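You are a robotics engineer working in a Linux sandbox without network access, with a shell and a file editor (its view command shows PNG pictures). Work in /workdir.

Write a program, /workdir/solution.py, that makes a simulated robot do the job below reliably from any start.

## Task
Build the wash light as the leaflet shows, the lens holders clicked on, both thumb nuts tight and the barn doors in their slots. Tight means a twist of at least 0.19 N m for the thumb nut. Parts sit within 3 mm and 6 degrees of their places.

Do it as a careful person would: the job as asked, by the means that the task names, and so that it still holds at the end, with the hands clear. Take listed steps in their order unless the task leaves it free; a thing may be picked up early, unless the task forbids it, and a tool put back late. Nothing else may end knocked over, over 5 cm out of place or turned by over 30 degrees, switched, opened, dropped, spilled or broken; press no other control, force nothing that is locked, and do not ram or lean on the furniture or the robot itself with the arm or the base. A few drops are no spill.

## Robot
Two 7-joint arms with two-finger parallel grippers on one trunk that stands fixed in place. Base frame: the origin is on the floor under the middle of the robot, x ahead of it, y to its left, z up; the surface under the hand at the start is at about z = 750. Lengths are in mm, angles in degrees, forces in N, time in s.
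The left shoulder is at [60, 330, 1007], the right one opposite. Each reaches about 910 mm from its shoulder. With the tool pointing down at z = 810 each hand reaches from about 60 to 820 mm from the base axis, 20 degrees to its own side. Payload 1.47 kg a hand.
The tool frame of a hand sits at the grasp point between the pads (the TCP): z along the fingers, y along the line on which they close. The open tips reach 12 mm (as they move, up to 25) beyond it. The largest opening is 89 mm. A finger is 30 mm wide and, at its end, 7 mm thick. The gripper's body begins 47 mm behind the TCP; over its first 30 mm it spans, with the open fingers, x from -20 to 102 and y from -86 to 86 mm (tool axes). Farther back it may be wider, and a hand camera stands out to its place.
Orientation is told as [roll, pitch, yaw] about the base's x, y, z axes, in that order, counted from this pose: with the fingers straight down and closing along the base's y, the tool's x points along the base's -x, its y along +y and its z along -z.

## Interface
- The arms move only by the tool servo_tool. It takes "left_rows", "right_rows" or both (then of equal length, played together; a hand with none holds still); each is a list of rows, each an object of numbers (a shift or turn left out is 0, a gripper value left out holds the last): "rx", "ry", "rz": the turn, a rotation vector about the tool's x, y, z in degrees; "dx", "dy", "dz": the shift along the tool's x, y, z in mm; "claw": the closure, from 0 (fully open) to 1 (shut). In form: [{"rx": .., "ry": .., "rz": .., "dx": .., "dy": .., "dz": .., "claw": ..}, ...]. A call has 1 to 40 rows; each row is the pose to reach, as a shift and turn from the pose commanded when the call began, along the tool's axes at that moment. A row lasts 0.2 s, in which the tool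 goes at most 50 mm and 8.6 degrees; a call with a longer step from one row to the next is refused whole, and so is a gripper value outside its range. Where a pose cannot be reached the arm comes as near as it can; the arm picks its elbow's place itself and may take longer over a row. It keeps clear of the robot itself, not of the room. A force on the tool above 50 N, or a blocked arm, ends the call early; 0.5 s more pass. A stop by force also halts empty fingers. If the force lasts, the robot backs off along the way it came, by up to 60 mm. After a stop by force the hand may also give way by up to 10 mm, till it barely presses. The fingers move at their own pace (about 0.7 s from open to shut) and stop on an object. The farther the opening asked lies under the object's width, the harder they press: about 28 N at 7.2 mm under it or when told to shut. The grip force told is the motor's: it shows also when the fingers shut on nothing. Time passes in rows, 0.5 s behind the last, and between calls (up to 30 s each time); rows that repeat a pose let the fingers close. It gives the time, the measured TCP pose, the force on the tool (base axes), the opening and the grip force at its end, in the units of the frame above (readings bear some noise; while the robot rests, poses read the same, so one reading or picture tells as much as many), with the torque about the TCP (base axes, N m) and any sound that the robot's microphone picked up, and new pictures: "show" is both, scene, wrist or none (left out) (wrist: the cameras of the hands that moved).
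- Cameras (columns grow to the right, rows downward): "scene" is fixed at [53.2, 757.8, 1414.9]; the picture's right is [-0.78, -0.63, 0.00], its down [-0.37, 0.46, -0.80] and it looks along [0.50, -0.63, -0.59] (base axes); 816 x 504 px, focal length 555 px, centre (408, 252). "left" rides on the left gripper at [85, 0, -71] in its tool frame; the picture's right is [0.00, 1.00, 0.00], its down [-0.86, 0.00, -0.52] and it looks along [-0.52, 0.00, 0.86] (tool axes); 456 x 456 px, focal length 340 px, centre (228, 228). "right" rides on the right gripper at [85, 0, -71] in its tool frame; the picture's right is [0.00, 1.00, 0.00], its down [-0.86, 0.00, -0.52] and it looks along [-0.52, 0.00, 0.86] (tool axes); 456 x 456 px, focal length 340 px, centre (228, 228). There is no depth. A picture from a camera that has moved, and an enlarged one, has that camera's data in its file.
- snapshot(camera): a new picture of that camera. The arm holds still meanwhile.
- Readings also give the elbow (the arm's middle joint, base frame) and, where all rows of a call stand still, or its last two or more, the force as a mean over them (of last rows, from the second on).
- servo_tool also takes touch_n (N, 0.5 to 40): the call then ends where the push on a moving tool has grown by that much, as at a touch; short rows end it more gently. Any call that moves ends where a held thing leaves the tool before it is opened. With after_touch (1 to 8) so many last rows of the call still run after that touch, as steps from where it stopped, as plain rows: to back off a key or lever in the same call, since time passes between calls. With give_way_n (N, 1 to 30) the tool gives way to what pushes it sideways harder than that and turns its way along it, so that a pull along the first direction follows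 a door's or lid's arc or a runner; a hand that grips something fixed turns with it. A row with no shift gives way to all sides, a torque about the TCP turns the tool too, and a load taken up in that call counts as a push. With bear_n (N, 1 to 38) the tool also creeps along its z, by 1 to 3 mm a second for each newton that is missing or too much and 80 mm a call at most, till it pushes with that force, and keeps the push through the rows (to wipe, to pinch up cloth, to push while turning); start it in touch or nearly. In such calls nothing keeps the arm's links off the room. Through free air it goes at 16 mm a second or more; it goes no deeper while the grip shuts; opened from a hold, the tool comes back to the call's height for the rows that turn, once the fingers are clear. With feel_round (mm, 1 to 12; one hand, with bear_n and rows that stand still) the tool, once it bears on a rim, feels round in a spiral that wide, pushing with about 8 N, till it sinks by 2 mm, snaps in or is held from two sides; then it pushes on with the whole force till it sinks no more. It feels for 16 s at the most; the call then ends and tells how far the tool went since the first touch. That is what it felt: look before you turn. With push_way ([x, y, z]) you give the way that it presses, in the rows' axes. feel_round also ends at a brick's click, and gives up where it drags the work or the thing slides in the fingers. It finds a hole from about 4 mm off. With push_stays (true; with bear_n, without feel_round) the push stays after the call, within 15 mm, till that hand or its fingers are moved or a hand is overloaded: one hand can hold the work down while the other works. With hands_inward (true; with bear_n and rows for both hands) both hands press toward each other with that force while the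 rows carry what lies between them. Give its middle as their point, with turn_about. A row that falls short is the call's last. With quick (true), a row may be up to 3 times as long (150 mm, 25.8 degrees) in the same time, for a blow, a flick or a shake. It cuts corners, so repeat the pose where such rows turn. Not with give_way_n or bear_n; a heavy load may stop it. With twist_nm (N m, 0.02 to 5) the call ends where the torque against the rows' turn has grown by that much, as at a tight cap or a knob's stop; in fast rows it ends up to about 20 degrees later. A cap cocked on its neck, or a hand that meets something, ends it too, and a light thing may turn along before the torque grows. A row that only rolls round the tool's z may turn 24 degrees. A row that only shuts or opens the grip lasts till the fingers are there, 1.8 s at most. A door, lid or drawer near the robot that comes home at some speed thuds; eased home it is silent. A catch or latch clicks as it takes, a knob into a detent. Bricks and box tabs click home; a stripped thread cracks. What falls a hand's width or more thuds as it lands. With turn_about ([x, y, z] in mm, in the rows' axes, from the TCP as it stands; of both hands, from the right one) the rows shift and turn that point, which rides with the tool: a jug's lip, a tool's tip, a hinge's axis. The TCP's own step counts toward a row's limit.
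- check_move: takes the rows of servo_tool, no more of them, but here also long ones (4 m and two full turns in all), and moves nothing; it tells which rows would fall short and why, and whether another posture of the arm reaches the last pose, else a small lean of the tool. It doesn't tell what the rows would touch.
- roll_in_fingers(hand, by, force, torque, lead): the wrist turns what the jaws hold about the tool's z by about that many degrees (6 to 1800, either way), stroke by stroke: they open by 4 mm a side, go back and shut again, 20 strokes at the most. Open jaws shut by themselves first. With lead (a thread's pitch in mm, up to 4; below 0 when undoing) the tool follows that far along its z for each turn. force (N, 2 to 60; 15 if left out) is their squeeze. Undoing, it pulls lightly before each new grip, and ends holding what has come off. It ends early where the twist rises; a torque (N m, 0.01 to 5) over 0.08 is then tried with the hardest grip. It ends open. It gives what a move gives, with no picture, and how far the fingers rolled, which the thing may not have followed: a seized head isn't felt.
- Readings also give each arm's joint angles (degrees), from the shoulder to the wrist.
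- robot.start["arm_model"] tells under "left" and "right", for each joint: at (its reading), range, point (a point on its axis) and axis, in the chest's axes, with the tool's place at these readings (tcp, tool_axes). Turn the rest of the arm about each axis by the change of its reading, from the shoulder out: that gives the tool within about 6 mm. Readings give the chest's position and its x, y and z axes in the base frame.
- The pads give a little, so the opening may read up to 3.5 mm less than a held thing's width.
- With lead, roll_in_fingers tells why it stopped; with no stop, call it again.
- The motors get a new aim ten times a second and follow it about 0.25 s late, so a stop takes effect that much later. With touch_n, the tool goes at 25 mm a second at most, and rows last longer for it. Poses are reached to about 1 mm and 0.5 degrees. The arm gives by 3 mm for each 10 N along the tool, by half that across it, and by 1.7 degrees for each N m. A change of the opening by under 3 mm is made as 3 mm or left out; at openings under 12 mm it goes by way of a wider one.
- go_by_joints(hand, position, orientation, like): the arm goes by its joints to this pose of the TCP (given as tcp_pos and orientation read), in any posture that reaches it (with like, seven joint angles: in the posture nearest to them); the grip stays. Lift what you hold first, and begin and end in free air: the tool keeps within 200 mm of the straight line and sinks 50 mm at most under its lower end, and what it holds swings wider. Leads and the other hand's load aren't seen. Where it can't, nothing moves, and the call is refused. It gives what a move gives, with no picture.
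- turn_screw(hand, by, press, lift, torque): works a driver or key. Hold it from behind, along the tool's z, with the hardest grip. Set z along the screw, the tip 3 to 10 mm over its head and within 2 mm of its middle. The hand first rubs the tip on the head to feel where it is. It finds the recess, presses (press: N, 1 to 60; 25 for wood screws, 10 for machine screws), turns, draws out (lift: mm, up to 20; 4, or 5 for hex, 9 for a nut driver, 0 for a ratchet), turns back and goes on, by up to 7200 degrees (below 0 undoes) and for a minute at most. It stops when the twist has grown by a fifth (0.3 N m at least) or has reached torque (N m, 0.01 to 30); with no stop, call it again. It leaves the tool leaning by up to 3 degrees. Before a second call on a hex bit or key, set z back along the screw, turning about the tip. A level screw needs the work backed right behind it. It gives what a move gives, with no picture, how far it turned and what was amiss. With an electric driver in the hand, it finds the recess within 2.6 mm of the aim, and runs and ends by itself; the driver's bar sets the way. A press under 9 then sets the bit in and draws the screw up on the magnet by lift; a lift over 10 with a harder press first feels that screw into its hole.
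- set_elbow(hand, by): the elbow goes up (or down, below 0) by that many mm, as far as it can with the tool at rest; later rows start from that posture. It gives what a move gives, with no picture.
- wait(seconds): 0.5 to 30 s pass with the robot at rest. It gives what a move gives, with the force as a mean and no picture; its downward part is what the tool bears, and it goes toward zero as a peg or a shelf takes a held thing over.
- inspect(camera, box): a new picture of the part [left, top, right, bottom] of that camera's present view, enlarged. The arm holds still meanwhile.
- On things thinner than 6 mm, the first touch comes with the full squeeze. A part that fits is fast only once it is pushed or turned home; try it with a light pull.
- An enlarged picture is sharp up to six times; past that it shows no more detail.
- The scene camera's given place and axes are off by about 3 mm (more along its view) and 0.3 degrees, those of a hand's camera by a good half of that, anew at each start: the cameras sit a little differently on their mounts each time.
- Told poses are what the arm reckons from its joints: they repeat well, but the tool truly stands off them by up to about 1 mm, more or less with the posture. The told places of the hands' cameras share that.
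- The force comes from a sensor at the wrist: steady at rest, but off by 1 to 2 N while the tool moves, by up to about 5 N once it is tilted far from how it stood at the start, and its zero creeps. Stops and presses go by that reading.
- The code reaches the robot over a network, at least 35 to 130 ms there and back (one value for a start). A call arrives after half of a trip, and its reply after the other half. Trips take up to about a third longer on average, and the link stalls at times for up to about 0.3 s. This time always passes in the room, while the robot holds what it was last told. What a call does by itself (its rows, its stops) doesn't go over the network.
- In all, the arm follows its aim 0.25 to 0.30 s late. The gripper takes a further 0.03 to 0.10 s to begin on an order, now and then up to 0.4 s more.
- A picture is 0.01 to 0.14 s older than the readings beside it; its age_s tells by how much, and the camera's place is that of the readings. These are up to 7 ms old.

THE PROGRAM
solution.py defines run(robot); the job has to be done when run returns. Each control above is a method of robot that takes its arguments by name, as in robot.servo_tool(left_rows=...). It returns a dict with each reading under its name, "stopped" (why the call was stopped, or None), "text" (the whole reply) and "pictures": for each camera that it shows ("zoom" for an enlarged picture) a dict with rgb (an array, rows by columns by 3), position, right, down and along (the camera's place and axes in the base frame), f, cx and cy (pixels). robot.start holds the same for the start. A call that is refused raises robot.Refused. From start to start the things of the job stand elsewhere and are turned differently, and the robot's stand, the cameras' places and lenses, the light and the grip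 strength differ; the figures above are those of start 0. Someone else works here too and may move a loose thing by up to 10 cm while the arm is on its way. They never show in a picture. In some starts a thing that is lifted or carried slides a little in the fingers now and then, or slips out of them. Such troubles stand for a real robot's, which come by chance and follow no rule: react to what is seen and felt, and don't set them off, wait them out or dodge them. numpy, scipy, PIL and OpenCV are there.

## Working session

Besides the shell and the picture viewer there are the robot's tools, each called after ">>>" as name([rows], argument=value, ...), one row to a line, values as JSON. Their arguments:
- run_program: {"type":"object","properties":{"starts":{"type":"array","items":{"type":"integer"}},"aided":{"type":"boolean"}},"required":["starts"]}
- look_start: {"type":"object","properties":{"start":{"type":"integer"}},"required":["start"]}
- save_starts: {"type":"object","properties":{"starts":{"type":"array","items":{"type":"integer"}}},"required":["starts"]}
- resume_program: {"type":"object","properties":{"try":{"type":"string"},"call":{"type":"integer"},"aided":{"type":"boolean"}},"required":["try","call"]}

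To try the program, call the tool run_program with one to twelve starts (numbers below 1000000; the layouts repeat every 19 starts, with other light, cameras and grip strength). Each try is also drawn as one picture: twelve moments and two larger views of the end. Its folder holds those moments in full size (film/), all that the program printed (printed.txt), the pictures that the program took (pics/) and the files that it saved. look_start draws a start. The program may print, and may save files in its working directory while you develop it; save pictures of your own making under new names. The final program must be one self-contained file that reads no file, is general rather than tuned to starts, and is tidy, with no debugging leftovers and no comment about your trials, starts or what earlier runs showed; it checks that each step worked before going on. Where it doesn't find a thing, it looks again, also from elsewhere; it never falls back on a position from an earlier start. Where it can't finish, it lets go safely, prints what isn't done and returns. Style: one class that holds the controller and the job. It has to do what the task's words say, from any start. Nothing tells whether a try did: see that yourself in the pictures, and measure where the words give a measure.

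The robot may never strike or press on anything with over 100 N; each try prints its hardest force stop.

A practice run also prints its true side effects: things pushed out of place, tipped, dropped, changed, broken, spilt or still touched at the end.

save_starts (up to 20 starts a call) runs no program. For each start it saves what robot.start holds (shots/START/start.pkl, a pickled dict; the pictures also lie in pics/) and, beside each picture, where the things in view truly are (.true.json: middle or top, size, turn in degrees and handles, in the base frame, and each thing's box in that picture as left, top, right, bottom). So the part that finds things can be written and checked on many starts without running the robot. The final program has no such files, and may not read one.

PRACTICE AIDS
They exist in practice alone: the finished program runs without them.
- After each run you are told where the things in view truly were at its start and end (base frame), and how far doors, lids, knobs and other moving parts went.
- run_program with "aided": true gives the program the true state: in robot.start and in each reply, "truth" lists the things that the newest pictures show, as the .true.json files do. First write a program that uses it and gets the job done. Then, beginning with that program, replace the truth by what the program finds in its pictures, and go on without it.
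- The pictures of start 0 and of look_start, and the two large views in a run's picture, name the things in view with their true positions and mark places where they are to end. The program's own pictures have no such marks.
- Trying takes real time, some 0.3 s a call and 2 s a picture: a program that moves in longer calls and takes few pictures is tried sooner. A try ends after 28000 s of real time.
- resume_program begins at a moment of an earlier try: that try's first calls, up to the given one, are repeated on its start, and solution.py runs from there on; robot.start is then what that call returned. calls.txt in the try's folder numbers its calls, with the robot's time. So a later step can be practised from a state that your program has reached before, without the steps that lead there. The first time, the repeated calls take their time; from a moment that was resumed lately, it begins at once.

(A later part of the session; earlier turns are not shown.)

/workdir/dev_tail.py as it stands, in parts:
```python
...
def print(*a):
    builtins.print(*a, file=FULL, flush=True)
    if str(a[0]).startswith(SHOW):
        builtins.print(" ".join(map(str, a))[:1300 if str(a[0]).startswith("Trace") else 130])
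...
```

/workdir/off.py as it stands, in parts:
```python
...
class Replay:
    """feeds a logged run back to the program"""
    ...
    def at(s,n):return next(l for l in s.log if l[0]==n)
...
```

```bash
cd /workdir; sed -n 1,260p src/g_job.py
```

```text
    # ------------------------------------------------------------ measuring from close by

    def measure_rack(self, view):
        doors = [(thing.kind.model, thing.frame) for thing in self.on(RACK)]
        found = measure(RACK, self.rack, [view], 2.0, doors)
        print("  rack", found.x.round(1), round(found.support, 2), found.count)  #DEV
        if found.support < 0.6 or found.count < 30:
            self.strayed.append(thing_of(RACK, self.rack))
            raise Setback("the rack is not where it was")
        self.shift(RACK, shifted(found.frame, (0, 0, self.floor - found.frame[2, 3])))

    def measure_work(self, view, spread=2.0):
        """Fit the housing with what is built on it."""
        model, screens = list(HOUSING.model), [(thing.kind.model, thing.frame) for thing in self.on(HOUSING)]
        for kind, seat in self.built:
            if kind is COVER:
                model, screens = raised(COVER.model, seat), []
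            elif kind is HOLDER:
                model += raised(HOLDER.model, seat)
            else:
                screens.append((kind.model, self.housing @ seat))
        if self.holds(view.hand):
            screens.append((self.held.kind.model, view.tcp @ self.held.frame))
        level = shifted(self.housing, (0, 0, self.floor - self.housing[2, 3]))
        found = fit(model, [view], lambda x, _: nudged(level, x), (spread, spread, 0.7, spread / 2), screens,
                    reach=2.5 * spread + 2)
        print("  work", found.x.round(2), round(found.support, 2), found.count, found.error.round(2))  #DEV
        if found.support < 0.62 or found.count < 40:
            self.strayed.append(thing_of(HOUSING, self.housing))
            raise Setback("the housing is not where it was")
        self.shift(HOUSING, found.frame)

    def measure_loose(self, view, thing):
        """Measure a part that waits to be picked up."""
        if thing.base is RACK:
            return self.measure_rack(view)
        others = [(other.kind.solid[:1], other.frame) for other in self.things() if thing.fallen and other is not thing]
        found = measure(thing.kind, thing.frame, [view], 3.0, others)
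        print("  spot", found.x.round(1), round(found.support, 2), found.count)  #DEV
        if found.support < 0.42 or found.count < 15:
            self.lose(thing)
            raise Setback("it is not where it was")
        thing.frame = found.frame

    def measure_held(self, view):
        """Find how the part sits between the fingers."""
        held = self.held
        if is_door(held.kind):
            return
        pivot = pose((0, 0, tip_depth(held.width) - 5))

        def place(x, _):
            return view.tcp @ pivot @ pose(x[:3], x[5], x[3], x[4]) @ inverse(pivot) @ held.frame

        spread = (1.5, 0.5, 1.5, 1.5, 0.5, 1.5) if held.kind is COVER else (0.1, 0.5, 2.0, 0.3, 0.01, 0.01)
        found = fit(held.kind.model, [view], place, spread, reach=7.0, gap=1.0)
        print("  held", found.x.round(2), round(found.support, 2), found.count)  #DEV
        if found.support > 0.6:
            held.frame = inverse(view.tcp) @ found.frame

    def measure_placed(self, view, kind, seat):
        """How far a part stands off its seat (x, y, z), or None if it is not to be seen near it."""
        frame = self.housing @ seat
        screens = [(other.model, self.housing @ place) for other, place in self.built
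                   if other is not HOLDER and not np.allclose(place, seat)]
        screens += [([disc(2.6, 0, STUD_TOP, at) for at in STUDS], self.housing)]
        spread = (0.8, 0.8, 2.5) + ((0.5, 1.5) if is_door(kind) else (0.3, 0.01))
        found = fit(SPACER_TOP if kind is SPACER else kind.model, [view],
                    lambda x, _: nudged(frame, x[:4]) @ pose(roll=x[4]), spread, screens, reach=9.0)
        print("  placed", found.x.round(2), round(found.support, 2), found.count, found.error.round(2))  #DEV
        return found.x[:3] if found.support > 0.5 and found.count > 15 else None

    # ------------------------------------------------------------ picking up and putting down

    def fetch(self, choice):
        hand, thing = choice.hand, choice.thing
        goal = thing.frame @ choice.grip
        back = -goal[:3, 2] if thing.fallen else np.array([0.0, 0.0, 1.0])
        self.travel(hand, within_reach(hand, shifted(goal, self.LOOK * back), 5), choice.opening)
        self.measure_loose(self.look(hand), thing)
        goal = thing.frame @ choice.grip
        stopped = self.move(hand, [shifted(goal, 35 * back), goal], 5.0, touch_n=6)
        if stopped and not self.at(hand, goal, 4.0):
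            self.shunned.append((hand, goal))
            self.move(hand, [shifted(goal, self.LOOK * back)], 9.0)
            self.measure_loose(self.look(hand), thing)
            raise Setback("the fingers met something on their way down")
        if not thing.fallen:
            self.measure_loose(self.look(hand), thing)
        if not self.at(hand, thing.frame @ choice.grip, 4.0):
            raise Setback("the fingers are not round it")
        if apply(goal, underside(choice.width))[:, 2].min() < self.floor + 2.2:
            self.set_fingers(hand, choice.width + 5)
            self.touch_bench(hand)
        if not self.grasp(hand, choice.width):
            self.set_fingers(hand, choice.opening)
            self.shunned.append((hand, goal))
            self.lose(thing)
            raise Setback("the fingers did not get it")
        self.forget(thing)
        frame = inverse(choice.grip) if thing.fallen else inverse(self.tcp(hand)) @ thing.frame
        self.hold(hand, thing.kind, frame, choice.by)
        self.rise(hand, 25, 6.0)

    def grasp(self, hand, width):
        """Shut the fingers; tells whether they hold something of this width."""
        self.set_fingers(hand, max(0, width - 12))
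        self.log(hand, "grip")  #DEV
        return abs(self.opening(hand) - width) < min(3.0, 0.6 * width)

    def hold(self, hand, kind, frame, by):
        """Note that a part is between the fingers, at this frame of the tool's, by its top, foot or side."""
        middle = apply(frame, middle_of(kind))
        self.held = SimpleNamespace(hand=hand, kind=kind, frame=shifted(frame, (0, -middle[1], 0)), by=by,
                                    width=self.opening(hand), tries=0)

    def carrying(self, place, height):
        """The tool's pose with which the held part is at this height over a place."""
        return shifted(place @ inverse(self.held.frame), (0, 0, height))

    def height_over(self, hand, place):
        return (self.tcp(hand) @ self.held.frame)[2, 3] - place[2, 3]

    def lower(self, hand, place, entry, stop):
        """Lower the held part from above its entry till it touches or is this high over its place."""
        self.move(hand, [self.carrying(place, entry + 4)], 4.0)
        if apart(self.tcp(hand)[:3, 3], self.carrying(place, 0)[:3, 3]) > 0.6:
            self.move(hand, [self.carrying(place, entry + 3)])
        self.move(hand, [self.carrying(place, stop)], 1.5, touch_n=4)
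        self.log(hand, "down %.1f off %s" % (self.height_over(hand, place), (inverse(place) @ self.tcp(hand) @ self.held.frame)[:2, 3].round(1)))  #DEV

    def feel_in(self, hand, place):
        """Bring the held part into its hole or onto its stud; tells whether it went in."""
        kind = self.held.kind
        self.lower(hand, place, kind.entry, kind.stop - (0 if kind is SPACER else 2))
        ways = [(5, 4, dict(give_way_n=1)), (8, 10, dict(feel_round=3)), (8, 10, dict(feel_round=6))]
        for force, rows, options in ways[:2] if is_door(kind) else ways:
            if self.height_over(hand, place) < kind.entered:
                break
            self.bear(hand, force, rows, **options)
        print("  end %.1f" % self.height_over(hand, place))  #DEV
        return self.height_over(hand, place) < kind.entered

    def put_down(self):
        """Stand or lay the held part on the bench."""
        held, hand = self.held, self.held.hand
        place = self.free_place(hand)
        self.travel(hand, self.carrying(place, 25))
        self.lower(hand, place, 12, -15)
        thing = thing_of(held.kind, shifted(place, np.r_[(self.tcp(hand) @ held.frame - place)[:2, 3], 0]))
        (self.loose if held.by == "top" and not is_door(held.kind) else self.strayed).append(thing)
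        self.release(hand)

    # ------------------------------------------------------------ setting a fallen part right

    def meet(self, hand, goal):
        """Bring a hand from its own side to a slanting pose in front of the robot."""
        self.parked.discard(hand)
        self.swing(hand, tool(goal[:3, 3] + (0, 90 * SIDES[hand], 0), heading(goal)))
        if self.move(hand, [goal], 20.0) or not self.at(hand, goal, 6.0):
            raise Setback("the hands do not get together")

    def stand_back(self, hand):
        """Undo a meeting: bring a hand back to its own side, pointing down."""
        here = self.tcp(hand)
        self.move(hand, [tool(here[:3, 3] + (0, 90 * SIDES[hand], 0), heading(here))], 20.0)

    def pass_over(self):
        """Pass a part that is held by its foot to the other hand, which takes it by its top."""
        giver, taker, kind = self.held.hand, other_than(self.held.hand), self.held.kind
        lean = np.degrees(np.arctan2(self.held.frame[0, 2] + 1e-3, -self.held.frame[2, 2]))
        self.meet(giver, tool(self.MEETING, 90 * SIDES[giver] * np.sign(lean), lean / 2))
        part = self.tcp(giver) @ self.held.frame
        if is_door(kind):
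            grip, facing = grip_on(kind, self.door_lean(taker, kind, self.charts())[0]), (1, 0, 0)
        else:
            grip, facing = tool((0, 0, kind.foot + 3.5 + tip_depth(kind.width)), 0), (0, 0, np.sign(abs(lean) - 135))
        grip = max((pose(yaw=turn) @ grip for turn in kind.turns), key=lambda grip: (part @ grip)[:3, 0] @ facing)
        self.set_fingers(taker, max(kind.opening, 40))
        self.meet(taker, part @ grip @ pose((0, 0, -60)))
        if self.move(taker, [part @ grip], 4.0, touch_n=6) or not self.grasp(taker, kind.width):
            self.set_fingers(taker, max(kind.opening, 40))
            self.move(taker, [part @ grip @ pose((0, 0, -60))], 10.0)
            raise Setback("the other hand did not get it")
        self.hold(taker, kind, inverse(grip), "top")
        self.set_fingers(giver, kind.foot_width + 20)
        self.move(giver, [self.tcp(giver) @ pose((0, 0, -45))], 8.0)
        self.stand_back(giver)
        if not is_door(kind):
            self.stand_back(taker)

    def show_door(self):
        """Hold the door up to the other hand's camera, to see how it sits between the fingers."""
        held, hand, watcher = self.held, self.held.hand, other_than(self.held.hand)
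        door = pose(self.MEETING, roll=-45 * SIDES[hand]) @ pose((0, 0, 8))
        goal = max((door @ pose(yaw=turn) @ inverse(held.frame) for turn in HALF_TURN), key=lambda goal: goal[0, 0])
        if not self.at(hand, goal, 40.0):
            self.meet(hand, goal)
        self.set_fingers(watcher, 89)
        self.meet(watcher, tool(np.add(self.MEETING, (0, 80 * SIDES[watcher], 70)), -90 * SIDES[watcher], -20))
        view, pivot = self.look(watcher), pose((0, 0, 10))
        found = fit(held.kind.model, [view],
                    lambda x, _: self.tcp(hand) @ pivot @ pose(x[:3], x[4], x[3]) @ inverse(pivot) @ held.frame,
                    (4, 0.5, 6, 5, 0.5), [(fingers(held.width), self.tcp(hand))], reach=25.0)
        print("  shown", found.x.round(2), round(found.support, 2), found.count)  #DEV
        self.stand_back(watcher)
        self.stand_back(hand)
        if found.support < 0.5:
            raise Setback("the door is not to be made out between the fingers")
        held.frame = pivot @ pose(found.x[:3] * (1, 0, 1), pitch=found.x[3]) @ inverse(pivot) @ held.frame

    def touch_bench(self, hand):
        """Sink till the fingertips rest lightly on what lies under them."""
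        self.move(hand, [shifted(self.tcp(hand), (0, 0, -6))], 0.6, touch_n=2.5)
        self.log(hand, "touch")  #DEV

    def push_clear(self, thing):
        """Push a part that no hand can get hold of with the shut fingers, and look for it afterwards."""
        push = self.choose_push(thing)
        if push is None:
            self.lose(thing)
            raise Setback(f"no hand can get at the {thing.kind.name}")
        print("take up: push", thing.kind.name, push.hand, round(push.score, 1), push.stroke.round(), round(slant(push.goal @ DOWN)))  #DEV
        hand = push.hand
        self.travel(hand, shifted(push.goal, (0, 0, 40)), 0)
        self.shunned.append((hand, push.goal))
        if not self.move(hand, [shifted(push.goal, (0, 0, 2))], 5.0, touch_n=4):
            self.touch_bench(hand)
            self.move(hand, [shifted(self.tcp(hand), push.stroke)], 5.0, touch_n=12)
            self.log(hand, "pushed")  #DEV
            thing.frame = shifted(thing.frame, 0.6 * push.stroke)
            self.move(hand, [shifted(self.tcp(hand), (0, 0, 3) - 0.1 * push.stroke)], 5.0)
        self.lose(thing)
        self.rise(hand, 60, 9.0)

    # ------------------------------------------------------------ building a part in

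    def install(self, hand, seat):
        """Carry the held part to its seat and set it in."""
        kind = self.held.kind
        for _ in range(1 if is_door(kind) else 2):
            self.travel(hand, self.carrying(self.housing @ seat, kind.entry + 14))
            view = self.look(hand)
            self.measure_held(view)
            if kind is not COVER:
                self.measure_work(view)
            if self.click_on(hand, self.housing @ seat) if kind is HOLDER else self.feel_in(hand, self.housing @ seat):
                return
            self.ease(hand)
            self.rise(hand, 20, 5.0)
        self.strayed += [thing_of(HOUSING, self.housing)] * (kind is COVER)
        raise Setback("it does not go in")

    def click_on(self, hand, place):
        """Push the held lens holder onto its LED; tells whether it clicked or at least sits on it."""
        self.sounds = []
        self.lower(hand, place, HOLDER.entry, -1.5)
        for rows, options in ((7, dict(give_way_n=2)), (10, dict(feel_round=3))):
            if not self.clicked():
                self.bear(hand, 19, rows, **options)
```

```bash
cd /workdir; sed -n 261,480p src/g_job.py; cat dev_tail.py; cat e4.py; cat m_door.py m_full.py; cat ed.py
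```

```text
        return self.clicked() or self.height_over(hand, place) < HOLDER.entered

    def clicked(self):
        return self.sounds[-1:] in (["snap"], ["click"])

    def press_home(self, seat):
        """Press with the fingertips on a lens holder that sits on its LED; tells whether it clicked."""
        hand, turn = self.upright_hand(seat, 20, 22)
        top, self.sounds = self.housing @ seat @ tool((0, 0, 20 + tip_depth(22)), turn), []
        for force in (24, 32):
            if not self.clicked():
                self.travel(hand, shifted(top, (0, 0, 18)), 22)
                self.move(hand, [shifted(top, (0, 0, -2))], 2.0, touch_n=4)
                self.bear(hand, force, 10, give_way_n=2)
                self.ease(hand)
                self.rise(hand, 45, 9.0)
        return self.clicked()

    def draw_near(self, hand):
        """With the cover's knob still in the fingers, slide the work into the arms' reach if it is not."""
        spots = np.vstack([np.c_[STUDS, [160] * 2], np.c_[np.array(SOCKETS)[:, :2], [195] * 4]])
        outline = np.vstack(hull_points(HOUSING.solid + COVER.solid))
        others = grown(with_things(self.ground, self.loose + [thing_of(RACK, self.rack)]), 8) > self.floor + 5

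        def lacks(frame):
            return [max(0, 14 - max(spare_reach(name, tool(spot, 0)) for name in SIDES)) for spot in apply(frame, spots)]

        def cost(way):
            blocked = any(others[cells(apply(shifted(self.housing, way * share), outline))].any() for share in (0.5, 1))
            return 5 * sum(lacks(shifted(self.housing, way))) + np.linalg.norm(way) + 1000 * (blocked and way.any())

        if not any(lacks(self.housing)[:2]) and all(self.choose(kind, self.housing @ seat) for kind, seat in self.steps[-1]):
            return
        way = min((np.r_[step, 0] for radius in (0, 14, 22, 30, 38) for step in ring(radius, 24)), key=cost)
        print("  draw", way.round(), cost(way), cost(way * 0))  #DEV
        if way.any():
            self.move(hand, [shifted(self.tcp(hand), way)], 2.5, touch_n=20)
            self.bear(hand, 1.5, 5, give_way_n=1)
            self.shift(HOUSING, shifted(self.housing, np.r_[(self.tcp(hand) @ self.held.frame - self.housing)[:2, 3], 0]))

    def check(self, hand, kind, seat):
        """Whether the part just let go is seen to be in its seat."""
        if is_door(kind):
            yaw = min((heading(self.tcp(hand)) + turn for turn in (-60, 60)),
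                      key=lambda yaw: abs(wrap(yaw - bearing(hand, self.tcp(hand)) - 180)))
            self.travel(hand, within_reach(hand, tool(apply(self.housing @ seat, (0, 0, 135)), yaw), 20), 89)
        view = self.look(hand)
        if kind is COVER:
            found = measure(COVER, self.housing @ seat, [view], 3.0)
            print("  cover", found.x.round(2), round(found.support, 2), found.count)  #DEV
            if found.support > 0.6:
                self.shift(HOUSING, found.frame @ inverse(seat))
        if not seated(kind, self.measure_placed(view, kind, seat)):
            self.measure_work(view, 4.0)
            if not seated(kind, self.measure_placed(view, kind, seat)):
                return False
        return kind is not HOLDER or self.clicked() or self.press_home(seat)

    def tighten(self, seat):
        """Turn a thumb nut down till it is tight."""
        def grip(turn, tips):
            return self.housing @ seat @ tool((0, 0, tips + tip_depth(NUT.width)), turn)

        def roll(by):
            self.move(hand, [grip(heading(self.tcp(hand)) - heading(self.housing), 14)], 3.0, touch_n=6)
            reply = self.call("roll_in_fingers", hand=hand, by=by, lead=0.5 * np.sign(by), torque=self.TORQUE)
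            self.log(hand, "roll", reply)  #DEV
            return reply["stopped"]

        hand, turn = self.upright_hand(seat, 14, NUT.opening)
        self.travel(hand, within_reach(hand, grip(turn, 45), 5), NUT.opening)
        view = self.look(hand)
        self.measure_work(view)
        self.measure_placed(view, NUT, seat)  #DEV
        self.move(hand, [grip(turn, 28)], 3.0, touch_n=6)
        stop = next((stop for stop in map(roll, [1080] * 5) if stop), "")
        self.rise(hand, 32, 8.0)
        self.travel(hand, within_reach(hand, grip(turn, 45), 5), NUT.opening)
        view = self.look(hand)
        self.measure_work(view, 4.0)
        off = self.measure_placed(view, NUT, seat)
        if not seated(NUT, off):
            self.count_out(NUT, seat)
        if "twist" not in stop or off is None or off[2] > 2.2:
            raise Setback("it is not tight")

    # ------------------------------------------------------------ the job

    def build_in(self, seat):
        """Set the held part into a seat of the leaflet's present step, let go and see that it is right."""
        hand, kind, step = self.held.hand, self.held.kind, self.present_step()
        index = min(range(len(step)), key=lambda i: apart(step[i][1][:3, 3], seat[:3, 3]))
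        self.install(hand, seat)
        if kind is COVER:
            self.draw_near(hand)
        self.strayed.append(thing_of(kind, self.housing @ seat))
        self.release(hand)
        if not self.check(hand, *step[index]):
            raise Setback("it does not sit right")
        self.strayed.pop()
        self.count_in(index)

    def next_part(self):
        """Build in one part of the leaflet's present step: the one that is hardest to reach."""
        step = self.present_step()
        for kind, _ in step:
            if self.unseen(kind):
                return self.search(kind, self.last_seen.get(kind.name, self.housing[:3, 3]))
        choices = [(self.choose(kind, self.housing @ seat), kind, seat) for kind, seat in step]
        fallen = [thing for thing in self.loose if thing.fallen and any(thing.kind is kind for kind, _ in step)]
        if fallen:
            hold, choices = self.choose_hold(fallen[0]), [option for option in choices if option[0]]
            print("take up", fallen[0].kind.name, hold and (hold.hand, hold.by, round(float(hold.score), 1), round(hold.width), round(hold.opening), "slant", round(slant(fallen[0].frame @ hold.grip @ DOWN))))  #DEV
            in_the_way = any(option[0].thing.base is RACK and apart(self.rack[:3, 3], fallen[0].frame[:3, 3]) < 150
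                             for option in choices)
            if not in_the_way or (hold and hold.by != "side"):
                return self.fetch(hold) if hold else self.push_clear(fallen[0])
        choice, kind, seat = min(choices, key=lambda option: option[0].score if option[0] else -100)
        if choice is None:
            return self.hand_on(kind)
        print(len(self.built), kind.name, choice.hand, choice.thing.frame[:2, 3].round(), round(slant(choice.grip @ DOWN)))  #DEV
        seat = seat @ pose(yaw=choice.turn)
        if kind is COVER:
            self.travel(choice.hand, shifted(self.housing @ seat @ choice.grip, (0, 0, 30)))
            self.measure_work(self.look(choice.hand))
        self.fetch(choice)
        self.build_in(seat)

    def hand_on(self, kind):
        """Take up a part that no hand can both take and set in, to give it a better place on the bench."""
        choice = self.choose(kind, None)
        if choice is not None:
            return self.fetch(choice)
        for thing in self.loose:
            thing.fallen |= thing.kind is kind
        raise Setback(f"no hand can take the {kind.name} from above")

    def go_on_with_held(self):
        """Set in a door or the cover, measured anew; put any other part on the bench to be taken anew."""
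        held = self.held
        held.tries += 1
        due = held.tries <= 3 and any(kind is held.kind for kind, _ in self.present_step())
        if due and held.by == "foot":
            return self.pass_over()
        if due and held.by == "top" and held.kind.symmetry is HALF_TURN:
            if is_door(held.kind):
                self.show_door()
            score, seat = self.best_seat(held.hand, held.kind, inverse(held.frame), self.charts())
            if score > -100:
                return self.build_in(seat)
        self.put_down()

    def advance(self):
        """Do the next thing that is due."""
        if self.top is None:
            self.take_stock()
        elif self.strayed and self.held and self.held.kind is COVER:
            self.put_down()
        elif self.strayed:
            lost = self.strayed.pop()
            if lost.kind is HOUSING or lost.kind is RACK:
                self.search_base(lost.kind, lost.frame[:3, 3])
            else:
                self.last_seen[lost.kind.name] = apply(lost.frame, middle_of(lost.kind))
                self.search(lost.kind, self.last_seen[lost.kind.name])
        elif self.held:
            self.go_on_with_held()
        elif self.slack:
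            self.tighten(self.slack[0])
            self.slack.pop(0)
        else:
            self.next_part()

    def build(self):
        tries, progress = 0, None
        while (any(self.steps) or self.slack) and tries < self.PATIENCE:
            if progress != (len(self.built), len(self.slack)):
                tries, progress = 0, (len(self.built), len(self.slack))
                self.mark()  #DEV
            tries += 1
            try:
                self.advance()
            except Setback as setback:
                print(f"Trying again: {setback}.")
                self.back_off()
        self.finish()

    def back_off(self):
        """After a setback, get the working hand out of the work."""
        for hand in SIDES:
            with contextlib.suppress(Setback):
                if self.tcp(hand)[2, 3] < self.floor + 200:
                    self.ease(hand)
                    self.rise(hand, 45, 9.0)
                elif slant(self.tcp(hand) @ DOWN) > 35:
                    self.stand_back(hand)

    def finish(self):
        """Let go of what is held, draw both hands back and say what is left undone."""
        for _ in range(2):
            with contextlib.suppress(Setback):
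                if self.held:
                    self.put_down()
            with contextlib.suppress(Setback):
                for hand in SIDES:
                    self.park(hand)
        undone = [f"{kind.name} not built in" for step in self.steps for kind, _ in step]
        undone += ["thumb nut not tight"] * len(self.slack)
        print("Not done: " + ", ".join(undone) if undone else "The wash light is built.")


def run(robot):
    WashLight(robot).build()


import pickle, base64, time, traceback
np.set_printoptions(precision=2, suppress=True, linewidth=200)
KINDS = {k.name: k for k in (HOUSING, COVER, RACK, HOLDER, LENS, SPACER, NUT, SHORT_DOOR, LONG_DOOR)}
_call = WashLight.call
def call(self, control, **a):
    self.n = getattr(self, "n", 0) + 1
    r = _call(self, control, **a)
    if (r.get("stopped") or r.get("heard")) and control != "roll_in_fingers" and "bear_n" not in a and ("touch_n" not in a or r.get("heard") or "force on the tool changed" not in r["stopped"]):
        print("   [%d] %s stopped=%s heard=%s" % (self.n, control, r.get("stopped"), r.get("heard")))
    LOG.append((self.n, control, a, slim(r)))
    if r.get("truth") and r.get("pictures") and self.held is not None:
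        h = self.held; f = self.tcp(h.hand) @ h.frame
        c = apply(f, (0, 0, max(p.high for p in h.kind.solid) / 2))
        t = min(r["truth"], key=lambda t: np.linalg.norm(c - t["centre"]))
        off = self.tcp(h.hand)[:3, :3].T @ (t["centre"] - c)
        if np.linalg.norm(off) > 2 or abs(t["tilt"] - slant(f)) > 2:
            print("  TRUE held", t["name"], off.round(1), "tilt", t["tilt"], round(slant(f)))
    return r
LOG = []
def slim(r):
    r = dict(r)
    r["truth"] = [{k: t[k] for k in ("name", "centre", "yaw", "tilt")} for t in r.get("truth") or []] if r.get("pictures") else []
    r["pictures"] = {c: {k: v for k, v in p.items() if k != "rgb"} for c, p in (r.get("pictures") or {}).items()}
    return r
WashLight.call = call
def log(self, hand, tag, reply=None):
    o = self.readings
    extra = ""
    if reply:
        extra = " ".join(l for l in reply["text"].split("\n") if not (l.split(":")[0].split("_", 1)[-1] in ("tcp_pos", "orientation", "wrist_force", "ft_torque", "grip_width", "grip_force", "joint angles", "elbow", "mean force") or l.startswith(("clock", "chest", "left joints allow", "right joints allow", "stops so far"))))
    print("  [%d]" % self.n, tag, o[hand + "_tcp_pos"], "F", o[hand + "_wrist_force"], "w", o[hand + "_grip_width"], "j", np.round(o[hand + "_joint angles"]).astype(int), extra.replace("the commanded pose is now the measured one", "").replace("tool went since the first touch", "")[:200])
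WashLight.log = log
def mark(self, name=None):
    if self.top is None:
        return
    state = dict(mounts=self.mounts, housing=self.housing, rack=self.rack, parked=self.parked, floor=self.floor,
                 loose=[(t.kind.name, t.frame, t.base and t.base.name, t.fallen) for t in self.loose], slack=self.slack, built=[(k.name, f) for k, f in self.built], steps=[[(k.name, f) for k, f in st] for st in self.steps], n=getattr(self, "n", 0),
                 strayed=[(t.kind.name, t.frame) for t in self.strayed], top=self.top, ground=self.ground.astype(np.int16))
    import zlib
    open("state_%s.pkl" % (name or "%02d%s" % (len(self.built), "s" * len(self.slack))), "wb").write(zlib.compress(pickle.dumps(state)))
    print("mark", len(self.built), "call", state["n"], "t", self.readings["clock"])
WashLight.mark = mark
_back_off = WashLight.back_off
def back_off(self):
    _back_off(self)
    if self.held is None:
        self.mark("b%d" % self.n)
WashLight.back_off = back_off
def restore(w, blob):
    import zlib
    s = pickle.loads(zlib.decompress(base64.b64decode(blob)))
    w.mounts, w.housing, w.rack, w.parked, w.floor, w.top, w.n = s["mounts"], s["housing"], s["rack"], s["parked"], s["floor"], s["top"], s["n"]
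    w.ground = s["ground"].astype(np.float32)
    w.loose = [thing_of(KINDS[n], f, KINDS.get(b), *x) for n, f, b, *x in s["loose"]]
    w.slack = s["slack"]
    w.strayed = [thing_of(KINDS[n], f) for n, f in s.get("strayed", [])]
    w.built = [(KINDS[n], f) for n, f in s["built"]]
    w.steps = [[(KINDS[n], f) for n, f in st] for st in s["steps"]]
def run(robot):
    if STATE and not robot.start.get("pictures", {}).get("left") or STATE and not robot.start["pictures"].get("right"):
        robot.start["pictures"] = {h: dict(right=[1, 0, 0], down=[0, 1, 0], along=[0, 0, 1], position=[0, 0, 0]) for h in SIDES}
    w = WashLight(robot)
    LOG.append((0, "start", STATE, slim(robot.start)))
    if STATE:
        restore(w, STATE)
    try:
        EXPERIMENT(w)
    except Exception:
        print(traceback.format_exc()[-1200:])
    pickle.dump(LOG, open("log.pkl", "wb"))
import builtins
FULL = open("full.txt", "w")
SHOW = ("DROP", "Trying", "take up", "  noted", "Not done", "The wash", "Trace", "  TRUE", "   [", "  shown", "  search")
def print(*a):
    builtins.print(*a, file=FULL, flush=True)
    if str(a[0]).startswith(SHOW):
        builtins.print(" ".join(map(str, a))[:1300 if str(a[0]).startswith("Trace") else 130])
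def EXPERIMENT(w):
    w.build()
_swing = WashLight.swing
PLAN = {}
def swing(w, hand, goal, opening=None):
    if w.holds(hand) and PLAN.get(w.held.kind.name, 0) and w.held.tries == 0 and getattr(w, "dropped", -1) != len(w.built):
        PLAN[w.held.kind.name] -= 1
        w.dropped = len(w.built)
        share = w.rng.uniform(*SHARE)
        path = [within_reach(hand, f) for f in w.carrying_route(hand, goal)]
        k = max(2, min(int(share * len(path)), len(path) - 1))
        w.move(hand, [path[0], *path[:k - 1]], 26.0)
        here = w.tcp(hand)
        rows = [dict(zip(("dx", "dy", "dz", "rx", "ry", "rz"), map(float, np.r_[difference(here, between(here, path[k - 1], s))]))) for s in (0.25, 0.5, 0.75, 1)]
        rows[2]["claw"] = closure(w.held.width + 16)
        print("DROP", w.n, w.held.kind.name, "share %.2f" % share, "in housing frame", apply(inverse(w.housing) @ here, w.held.frame[:3, 3]).round())
        w.play(hand, rows)
    return _swing(w, hand, goal, opening)
WashLight.swing = swing
def EXPERIMENT(w):
    w.rng = np.random.default_rng(int(abs(w.readings["left_tcp_pos"][0] * 10 + w.readings["right_tcp_pos"][1] * 70)) + SEED)
    w.PATIENCE = 14
    PLAN.update(DROPS)
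    if SKIP:
        w.take_stock()
    if 2 in SKIP and 3 not in SKIP:
        global COVER_FOOT
        COVER_FOOT -= 5.5
        for st in STEPS[3:]:
            for k, s in st:
                s[2, 3] -= 5.5
    if 4 in SKIP:
        pass
    for i in SKIP:
        w.steps[i] = []
    w.build()

_choose_hold = WashLight.choose_hold
def choose_hold(w, thing):
    if getattr(w, "pushes", 0) < PUSHES and thing.frame[2, 3] < 760 and w.choose_push(thing):
        w.pushes = getattr(w, "pushes", 0) + 1
        return None
    return _choose_hold(w, thing)
WashLight.choose_hold = choose_hold

_search = WashLight.search
def search(w, kind, spot):
    try:
        return _search(w, kind, spot)
    except Setback:
        w.PATIENCE = 0
        raise
WashLight.search = search
SEED, SHARE, SKIP = 1, (0.25, 0.9), (0, 1, 2, 4)
DROPS = {"short barn door": 2, "long barn door": 1}
PUSHES = 1
SEED, SHARE, SKIP = 0, (0.3, 1.0), ()
DROPS = {"cover": 1, "thumb nut": 2}
PUSHES = 0
def sub(f,a,b,n=1):
    s=open(f).read();assert s.count(a)>=1,(f,a);assert n==0 or s.count(a)==n,(f,a,s.count(a));open(f,'w').write(s.replace(a,b))
def cut(f,a,b,new):
    s=open(f).read();i=s.index(a);j=s.index(b,i) if b else len(s);open(f,'w').write(s[:i]+new+s[j:])
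H='src/e_hand.py';L='src/e_locate.py';F='src/f_robot.py';G='src/g_job.py';B='src/b0.py';C='src/c_vision.py';D='src/d_find.py'
```

```bash
cd /workdir; ls runs/023_start24 | head -50; tail -60 runs/023_start24/full.txt | cut -c1-220; cat t18.py t19.py off.py lg.py
```

```text
calls.txt
film
film.png
full.txt
log.pkl
pics
printed.txt
solution.py
state_01.pkl
state_02.pkl
state_03.pkl
state_04.pkl
state_05.pkl
state_06.pkl
state_07.pkl
state_08.pkl
state_09.pkl
state_10.pkl
state_11.pkl
state_12.pkl
state_12s.pkl
state_13.pkl
state_13s.pkl
state_b234.pkl
state_b297.pkl
state_b334.pkl
state_b383.pkl
state_b434.pkl
state_b490.pkl
state_b55.pkl
12 thumb nut right [735.  -8.] 8
  spot [ 0.1 -0.7] 0.88 68
  spot [-0.1  0.1] 0.93 81
  [379] grip [732.7, -10.8, 783.3] F [-0.4, -0.2, -0.2] w 25.6 j [ 21  67   9  46  -6  60 -18] 
DROP 381 thumb nut share 0.50 in housing frame [-13. 129.  87.]
Trying again: it slipped out of the fingers.
mark 12 call 383 t 998.5
  search thumb nut [672. -28. 857.]
  locate 1.07 [678. -23. 760.] 1
  noted thumb nut [678. -23. 760.] tilt 1
12 thumb nut right [678. -23.] 0
  spot [ 0.4 -0.4] 0.96 82
  spot [-0.3  0. ] 0.93 85
  [398] grip [678.5, -23.3, 783.7] F [-0.6, 0.1, 0.1] w 25.3 j [ 21  58  11  59 -10  64 -44] 
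  TRUE held cover spacer [-0.6  0.2 54. ] tilt 0 0
  held [-0.08  0.2   0.27  0.04  0.   -0.  ] 0.89 78
  work [-0.52 -0.1  -0.04  0.01] 0.96 423 [0.04 0.03 0.05 0.03]
  [404] down 5.4 off [-0.6  0. ] [612.0, -133.1, 878.3] F [-0.8, -0.2, -0.3] w 25.3 j [23 27 -4 95  3 58 33] 
  end 5.4
  placed [-0.84 -0.05  4.84  0.   -0.  ] 0.91 78 [0.35 0.12 0.57 0.3  0.01]
mark 13 call 407 t 1051.4
  work [ 0.19 -0.08  0.11 -0.11] 0.98 483 [0.04 0.03 0.06 0.03]
  placed [-0.83 -0.26  5.06  0.   -0.  ] 0.93 81 [0.32 0.11 0.48 0.3  0.01]
  [412] roll [611.8, -132.9, 876.3] F [0.1, -0.2, 0.0] w 38.4 j [ 44  30 -30  96  16  58 176] fingers rolled: 1050.0 strokes: 7
  [414] roll [611.9, -132.7, 876.5] F [0.1, -0.3, 0.0] w 38.4 j [ 45  30 -30  96  17  58 176] fingers rolled: 900.0 strokes: 6
  [416] roll [612.0, -133.3, 878.2] F [-0.3, -0.4, -0.3] w 38.7 j [17 27  3 95 -2 58  6] fingers rolled: 212.0 strokes: 4 stopped: the twist at the wrist rose to the torque asked for
  work [-0.47  0.12 -0.15  0.24] 0.97 477 [0.04 0.03 0.06 0.03]
  placed [-1.09 -0.18 -1.25  0.    0.  ] 0.85 63 [0.37 0.13 0.55 0.3  0.01]
mark 13 call 419 t 1218.1
13 short barn door right [ 679. -316.] 16
  rack [-0.2  0.   0.2  0.3] 0.75 304
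  rack [-0.3  0.  -0.  -0.1] 0.87 266
  [424] grip [676.3, -320.8, 832.0] F [0.1, -0.3, -0.6] w 1.9 j [-14  33  12  98  12  44 -75] 
  work [ 0.33 -0.11  0.06 -0.02] 0.92 490 [0.05 0.04 0.11 0.05]
  [430] down -0.4 off [-0.4  0.2] [752.2, -175.7, 906.6] F [-0.7, -0.1, 1.2] w 1.9 j [  0  49  15  59   4  66 -67] 
  end -0.4
  placed [0.73 1.74 3.29 0.04 0.83] 0.73 178 [0.11 0.1  0.39 0.1  0.09]
  work [ 0.12 -0.03  0.02  0.  ] 0.88 708 [0.05 0.04 0.1  0.03]
  placed [0.62 1.77 3.34 0.03 0.83] 0.73 178 [0.11 0.1  0.39 0.1  0.09]
Trying again: it does not sit right.
mark 13 call 434 t 1249.5
  search short barn door [ 753. -171.  875.]
  locate 0.55 [ 754. -171.  874.] 2
  locate 0.55 [ 754. -171.  874.] 2
  locate 0.55 [ 754. -171.  874.] 2
  locate 0.76 [ 754. -170.  876.] 4
  locate 0.76 [ 754. -170.  876.] 4
  locate 0.76 [ 754. -170.  876.] 4
  locate 0.46 [ 754. -171.  875.] 1
  locate 0.46 [ 754. -171.  875.] 1
  locate 0.46 [ 754. -171.  875.] 1
  locate 0.42 [ 769. -341.  826.] 151
  locate 0.42 [ 769. -341.  826.] 151
  locate 0.42 [ 769. -341.  826.] 151
  locate 0.46 [ 753. -170.  874.] 2
  locate 0.46 [ 753. -170.  874.] 2
  locate 0.46 [ 753. -170.  874.] 2
Trying again: the short barn door is not to be seen.
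mark 13 call 490 t 1443.7
Not done: long barn door not built in, long barn door not built in, short barn door not built in, short barn door not built in
from off import *
import sys
def views(run,ns,k):
    r=Replay(run);w=r.world(k);return r,w,[r.view(n,w) for n in ns]
def pics(run,a,b):
    r=Replay(run);return [n for n in sorted(r.pic) if a<=n<=b]
if __name__=='__main__':
    ims=[]
    for spec in sys.argv[2:]:
        run,a,b=spec.split(':');r=Replay(run)
        for n in pics(run,int(a),int(b)):
            im=np.array(Image.open(r.pic[n]).convert('RGB'));im=cv2.resize(im,(380,380));cv2.putText(im,run[-2:]+':%d'%n,(5,18),0,0.6,(255,0,0),2);ims.append(im)
    save(ims,sys.argv[1],4)
from off import *
from t18 import *
import io,contextlib
K={k.name:k for k in(COVER,HOLDER,LENS,SPACER,NUT,SHORT_DOOR,LONG_DOOR)}
def test(run,a,b,state,kind,spot,prep=None):
    r,w,vs=views(run,pics(run,a,b),state);kind=K[kind];spot=np.array(spot,float);w.parked=set()
    w.top&=w.ground<=750
    if prep:prep(w)
    reg=w.top&(np.hypot(*(np.indices(SHAPE)*CELL+(CORNER-spot[:2])[:,None,None]))<170)
    f=locate(kind,vs,w.things(),w.heights(),w.top,reg,np.random.default_rng(0))
    if f is None:return
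    w.note(kind,f);t=w.loose[-1];t0=time.time();h=w.choose_hold(t)
    print(h and (h.hand,h.by,round(h.score,1),h.width,round(slant(f@h.grip@DOWN))),round(time.time()-t0,1));t0=time.time()
    p=w.choose_push(t);print(p and (p.hand,round(p.score,1),p.goal[:3,3].round(),round(slant(p.goal@DOWN)),p.stroke.round()),round(time.time()-t0,1))
    return w,t,vs
def rm(xy):
    def f(w):w.loose=[t for t in w.loose if not(is_door(t.kind) and apart(t.frame[:3,3],xy)<15)]
    return f
if __name__=='__main__':
    test('020_start20',101,112,3,'long barn door',(440,-37,902),rm((527,-245)))
    test('020_start23',185,196,4,'short barn door',(585,94,902),rm((492,-200)))
import json,glob,pickle,os,time
from PIL import Image
src=''.join(open(f).read() for f in sorted(glob.glob('/workdir/src/*.py')))
exec(src)
np.set_printoptions(precision=2,suppress=True,linewidth=200)
CAM=np.eye(4);CAM[:3]=np.array([[0,1,0],[-.8565,0,-.516],[-.516,0,.8565],[85,0,-71]]).T
def lf(f,w=89,corr=np.eye(4)):
    p=json.load(open(f[:-4]+'.json'));cam=np.eye(4);cam[:3]=np.stack([p['right'],p['down'],p['along'],p['position']],1)
    rgb=np.array(Image.open(f).convert('RGB'))
    v=SimpleNamespace(camera=cam@corr,f=p['f'],centre=np.array([p['cx'],p['cy']]),rgb=rgb,smooth=cv2.GaussianBlur(rgb.astype(np.float32),(0,0),.6),colours=None)
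    v.tcp=cam@inverse(CAM);v.bench=bench_colour(v.smooth);v.open=finger_mask(v,v.tcp,w)
    if v.bench is None:v.bench=np.array([80,120,100.])
    return v
def lv(run,n,w=89,corr=np.eye(4)):
    return lf(sorted(glob.glob(f'/workdir/runs/{run}*/pics/{n:03d}_*.png'))[0],w,corr)
def resid(model,frame,view,blockers=(),gap=1.5):
    f=edge_profiles(model,frame,view,list(blockers),1.5,gap)
    if not f:return np.zeros((0,3)),np.zeros(0)
    o,w=edge_peaks(f)
    w=w*np.exp(-.5*(o/(.7*f.scale[:,None]))**2);i=w.argmax(1);k=np.arange(len(i));r=o[k,i]/f.scale;r[w[k,i]<.3]=np.nan
    return f.points,r
def draw(model,frame,view,k=2,blockers=(),im=None):
    if im is None:im=cv2.resize(view.rgb,None,fx=k,fy=k,interpolation=cv2.INTER_CUBIC)
    P,r=resid(model,frame,view,blockers)
    for p,e in zip(project(view,apply(frame,P))[0],r):cv2.circle(im,tuple(int(v) for v in p*k),1,(0,255,0) if abs(e)<.25 else (255,255,0) if abs(e)<.6 else (255,0,0),-1)
    return im
def truth(d):
    T=[]
    for t in pickle.load(open(d+'/truth.pkl','rb')):
        if not any(t['name']==u['name'] and apart(t['centre'],u['centre'])<3 for u in T):T.append(t)
    return T
def save(ims,name,cols):
    h=max(i.shape[0] for i in ims);w=max(i.shape[1] for i in ims);W=np.zeros((h*((len(ims)+cols-1)//cols),w*cols,3),np.uint8)
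    for k,i in enumerate(ims):W[k//cols*h:k//cols*h+i.shape[0],k%cols*w:k%cols*w+i.shape[1]]=i
    Image.fromarray(W).save('/workdir/pics/'+name+'.png')
class Replay:
    """feeds a logged run back to the program"""
    Refused=ValueError
    def __init__(s,d):
        s.d=glob.glob('/workdir/runs/'+d+'*')[0];s.log=pickle.load(open(s.d+'/log.pkl','rb'));s.i=0
        s.files=[f for f in sorted(glob.glob(s.d+'/pics/*.png')) if '/000_' not in f];s.k=0;s.start=dict(s.log[0][3])
        n=sum(len(l[3]['pictures']) for l in s.log[1:]);s.files=s.files[len(s.files)-n:];s.pic={}
        for l in s.log[1:]:
            for c in l[3]['pictures']:s.pic[l[0]]=s.files[s.k];s.k+=1
    def reply(s,l):
        r=dict(l[3]);r['pictures']={c:dict(p,rgb=np.array(Image.open(s.pic[l[0]]).convert('RGB'))) for c,p in r['pictures'].items()};return r
    def at(s,n):return next(l for l in s.log if l[0]==n)
    def __getattr__(s,name):
        def f(**a):
            s.i+=1
            if s.i>=len(s.log) or s.log[s.i][1]!=name:raise SystemExit('replay ends at %d (%s)'%(s.i,name))
            return s.reply(s.log[s.i])
        return f
    def view(s,n,w):
        l=s.at(n);r=s.reply(l);[w.readings.update(m[3]) for m in s.log if m[0]<=n];h=next(iter(r['pictures']))
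        w.play=lambda *a,**k:r;v=w.look(h);del w.play;v.rgb=r['pictures'][h]['rgb'];return v
    def world(s,k):
        import zlib
        w=WashLight(SimpleNamespace(start=pickle.load(open('/workdir/shots/0/start.pkl','rb'))));w.log=lambda *a:0;t=pickle.loads(zlib.decompress(open(s.d+'/state_%s.pkl'%(k if isinstance(k,str) else '%02d'%k),'rb').read()));K={k.name:k for k in(HOUSING,COVER,RACK,HOLDER,LENS,SPACER,NUT,SHORT_DOOR,LONG_DOOR)}
        w.mounts,w.housing,w.rack,w.top,w.ground=t['mounts'],t['housing'],t['rack'],t['top'],t['ground'].astype(np.float32)
        w.loose=[thing_of(K[n],f,K.get(b[0]) if b else None) for n,f,*b in t['loose']];w.built=[(K[n],f) for n,f in t['built']];w.steps=[[(K[n],f) for n,f in st] for st in t['steps']];return w
def case(run,name):
    import zlib
    r=Replay(run);w=r.world(name);t=pickle.loads(zlib.decompress(open(r.d+'/state_%s.pkl'%name,'rb').read()))
    K={k.name:k for k in(HOUSING,COVER,RACK,HOLDER,LENS,SPACER,NUT,SHORT_DOOR,LONG_DOOR)}
    kind=K[t['kind']];views=[r.view(n,w) for n in t['ns']]
    T=[u for n in t['ns'] for u in r.at(n)[3]['truth'] if kind.name.split()[-1] in u['name'] and (kind is not LENS or 'holder' not in u['name']) and (not is_door(kind) or kind.name==u['name'])]
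    return SimpleNamespace(r=r,w=w,kind=kind,spot=t['spot'],views=views,T=sorted(T,key=lambda u:apart(u['centre'],t['spot'])),name=run[-2:]+name)
def cases(pat):
    return [(f.split('/')[-2],f[-6:-4]) for f in sorted(glob.glob('/workdir/runs/'+pat+'*/state_d*.pkl'))]
def crop(v,p,half,size=228):
    c=project(v,np.array(p,float))[0];M=np.array([[size/2/half,0,size/2-c[0]*size/2/half],[0,size/2/half,size/2-c[1]*size/2/half]])
    return cv2.warpAffine(v.rgb,M,(size,size),flags=cv2.INTER_CUBIC)
import sys,pickle,glob,numpy as np
from scipy.spatial.transform import Rotation as R
d=glob.glob('runs/'+sys.argv[1]+'*')[0];L=pickle.load(open(d+'/log.pkl','rb'));a,b=map(int,sys.argv[2:4])
for n,c,arg,r in L:
    if a<=n<=b and c!='start':
        h=arg.get('hand') or arg.get('camera') or [k for k in arg if k.endswith('rows')][0][:-5]
        rows=arg.get(h+'_rows',[]);o={k:v for k,v in arg.items() if not k.endswith('rows') and k not in('push_way','camera','hand')}
        if h+'_tcp_pos' not in r:print(n,c,h,r.get('clock'),r.get('heard') or '');continue
        print(n,c[:5],h[0],len(rows),[round(v,1) for v in rows[-1].values()] if rows else '',o or '',r[h+'_tcp_pos'],r[h+'_orientation'],'F',r[h+'_wrist_force'],'w',r[h+'_grip_width'],'t',r['clock'],(r['stopped'] or '')[:60],r.get('heard') or '')
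```

```bash
cd /workdir; python3 - <<'E'
from off import *
r=Replay('023_start24')
for n in (425,426,427,428,429,430,431,432,433,434,436,438,440):
    try:l=r.at(n)
    except: continue
    for t in l[3]['truth']:
        if 'door' in t['name'] or 'cover'==t['name'] or 'housing' in t['name']: print(n,t)
E
python3 lg.py 023_start24 420 436; python3 t18.py m1 023_start24:425:446
```

```text
428 {'name': 'wash light housing', 'centre': [673.0, -138.0, 800.0], 'yaw': -15.0, 'tilt': 0}
428 {'name': 'long barn door', 'centre': [787.0, -371.0, 800.0], 'yaw': -117.0, 'tilt': 2}
428 {'name': 'long barn door', 'centre': [751.0, -353.0, 800.0], 'yaw': -117.0, 'tilt': 2}
428 {'name': 'short barn door', 'centre': [715.0, -334.0, 800.0], 'yaw': -117.0, 'tilt': 0}
428 {'name': 'short barn door', 'centre': [753.0, -170.0, 900.0], 'yaw': -105.0, 'tilt': 0}
434 {'name': 'wash light housing', 'centre': [673.0, -138.0, 800.0], 'yaw': -15.0, 'tilt': 0}
434 {'name': 'long barn door', 'centre': [787.0, -371.0, 800.0], 'yaw': -117.0, 'tilt': 2}
434 {'name': 'long barn door', 'centre': [751.0, -353.0, 800.0], 'yaw': -117.0, 'tilt': 2}
434 {'name': 'short barn door', 'centre': [715.0, -334.0, 800.0], 'yaw': -117.0, 'tilt': 0}
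434 {'name': 'short barn door', 'centre': [754.0, -171.0, 875.0], 'yaw': -105.0, 'tilt': 0}
436 {'name': 'wash light housing', 'centre': [673.0, -138.0, 800.0], 'yaw': -15.0, 'tilt': 0}
436 {'name': 'long barn door', 'centre': [787.0, -371.0, 800.0], 'yaw': -117.0, 'tilt': 2}
436 {'name': 'long barn door', 'centre': [751.0, -353.0, 800.0], 'yaw': -117.0, 'tilt': 2}
436 {'name': 'short barn door', 'centre': [715.0, -334.0, 800.0], 'yaw': -117.0, 'tilt': 0}
436 {'name': 'short barn door', 'centre': [754.0, -171.0, 875.0], 'yaw': -105.0, 'tilt': 0}
438 {'name': 'wash light housing', 'centre': [673.0, -138.0, 800.0], 'yaw': -15.0, 'tilt': 0}
438 {'name': 'long barn door', 'centre': [787.0, -371.0, 800.0], 'yaw': -117.0, 'tilt': 2}
438 {'name': 'long barn door', 'centre': [751.0, -353.0, 800.0], 'yaw': -117.0, 'tilt': 2}
438 {'name': 'short barn door', 'centre': [715.0, -334.0, 800.0], 'yaw': -117.0, 'tilt': 0}
438 {'name': 'short barn door', 'centre': [754.0, -171.0, 875.0], 'yaw': -105.0, 'tilt': 0}
440 {'name': 'wash light housing', 'centre': [673.0, -138.0, 800.0], 'yaw': -15.0, 'tilt': 0}
440 {'name': 'long barn door', 'centre': [787.0, -371.0, 800.0], 'yaw': -117.0, 'tilt': 2}
440 {'name': 'long barn door', 'centre': [751.0, -353.0, 800.0], 'yaw': -117.0, 'tilt': 2}
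440 {'name': 'short barn door', 'centre': [715.0, -334.0, 800.0], 'yaw': -117.0, 'tilt': 0}
440 {'name': 'short barn door', 'centre': [754.0, -171.0, 875.0], 'yaw': -105.0, 'tilt': 0}
420 servo r 15 [110.8, 163.8, 11.2, 10.7, 13.1, -77.8, 0.8]  [676.8, -319.7, 898.1] [0.1, 15.6, -116.9] F [0.1, -0.4, -0.7] w 16.8 t 1222.5  
421 servo r 1 [0.0] {'show': 'wrist'} [676.9, -320.2, 898.3] [0.1, 15.6, -116.9] F [0.2, -0.5, -0.6] w 16.8 t 1223.2  
422 servo r 14 [-18.9, -0.3, 63.4, 0.2, 0.4, -0.3] {'touch_n': 6} [676.3, -320.7, 832.1] [-0.2, 16.0, -116.6] F [-0.1, -0.5, -0.5] w 16.8 t 1226.7  
423 servo r 1 [0.0] {'show': 'wrist'} [676.2, -320.8, 832.0] [-0.2, 16.0, -116.6] F [-0.4, -0.5, -0.3] w 16.8 t 1227.5  
424 servo r 1 [1.0]  [676.3, -320.8, 832.0] [-0.2, 16.0, -116.6] F [0.1, -0.3, -0.6] w 1.9 t 1228.6  
425 servo r 5 [6.9, -0.1, -24.0, -0.0, -0.0, 0.0]  [675.8, -320.6, 856.8] [-0.2, 16.0, -116.6] F [-0.2, -0.4, -0.9] w 1.9 t 1230.2  
426 servo r 12 [180.4, 3.1, -35.7, 3.2, -0.0, -11.3]  [751.5, -177.1, 941.0] [0.0, 16.2, -104.7] F [-0.2, 0.0, -1.0] w 1.9 t 1234.1  
427 servo r 2 [-1.2, 0.0, 9.2, 0.2, -0.2, 0.1] {'touch_n': 10} [751.6, -174.7, 931.5] [-0.3, 15.9, -104.8] F [0.4, -0.5, -0.6] w 1.9 t 1235.8  
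428 servo r 1 [0.0] {'show': 'wrist'} [751.6, -174.8, 931.6] [-0.3, 15.9, -104.8] F [0.0, -0.3, -0.6] w 1.9 t 1236.6  
429 servo r 3 [-3.5, 0.9, 8.9, -0.1, 0.1, 0.1]  [752.4, -175.8, 921.7] [-0.3, 15.9, -104.8] F [0.0, -0.4, -0.7] w 1.9 t 1237.8  
430 servo r 12 [-4.7, -0.1, 16.0, -0.1, 0.1, 0.1] {'touch_n': 4} [752.2, -175.7, 906.6] [0.0, 16.2, -105.1] F [-0.7, -0.1, 1.2] w 1.9 t 1240.8  
431 servo r 1 [0.8]  [752.2, -175.7, 905.5] [0.0, 16.2, -105.1] F [-0.2, -0.1, -0.4] w 14.1 t 1241.8  
432 servo r 6 [12.6, 0.0, -43.2, 0.0, 0.0, 0.0]  [752.8, -175.9, 951.4] [0.1, 16.2, -105.1] F [-0.2, -0.5, -0.9] w 14.1 t 1243.6  
433 servo r 20 [-9.2, -40.4, -26.3, -8.4, -14.7, 59.6, 0.0]  [709.4, -180.3, 973.3] [-0.3, -0.1, -164.8] F [-0.4, -0.4, -0.2] w 88.8 t 1248.8  
434 servo r 1 [0.0] {'show': 'wrist'} [709.4, -180.5, 973.0] [-0.3, -0.1, -164.8] F [-0.3, -0.2, -0.1] w 88.8 t 1249.5  
435 servo r 23 [-69.9, -47.4, -34.7, -0.3, -0.3, -137.9, 0.0]  [629.7, -153.8, 1008.3] [-0.3, -0.1, -27.4] F [-0.1, -0.2, -0.2] w 88.8 t 1254.9  
436 servo r 1 [0.0] {'show': 'wrist'} [629.7, -153.8, 1008.2] [-0.3, -0.1, -27.4] F [-0.2, -0.2, -0.3] w 88.8 t 1255.7  
```

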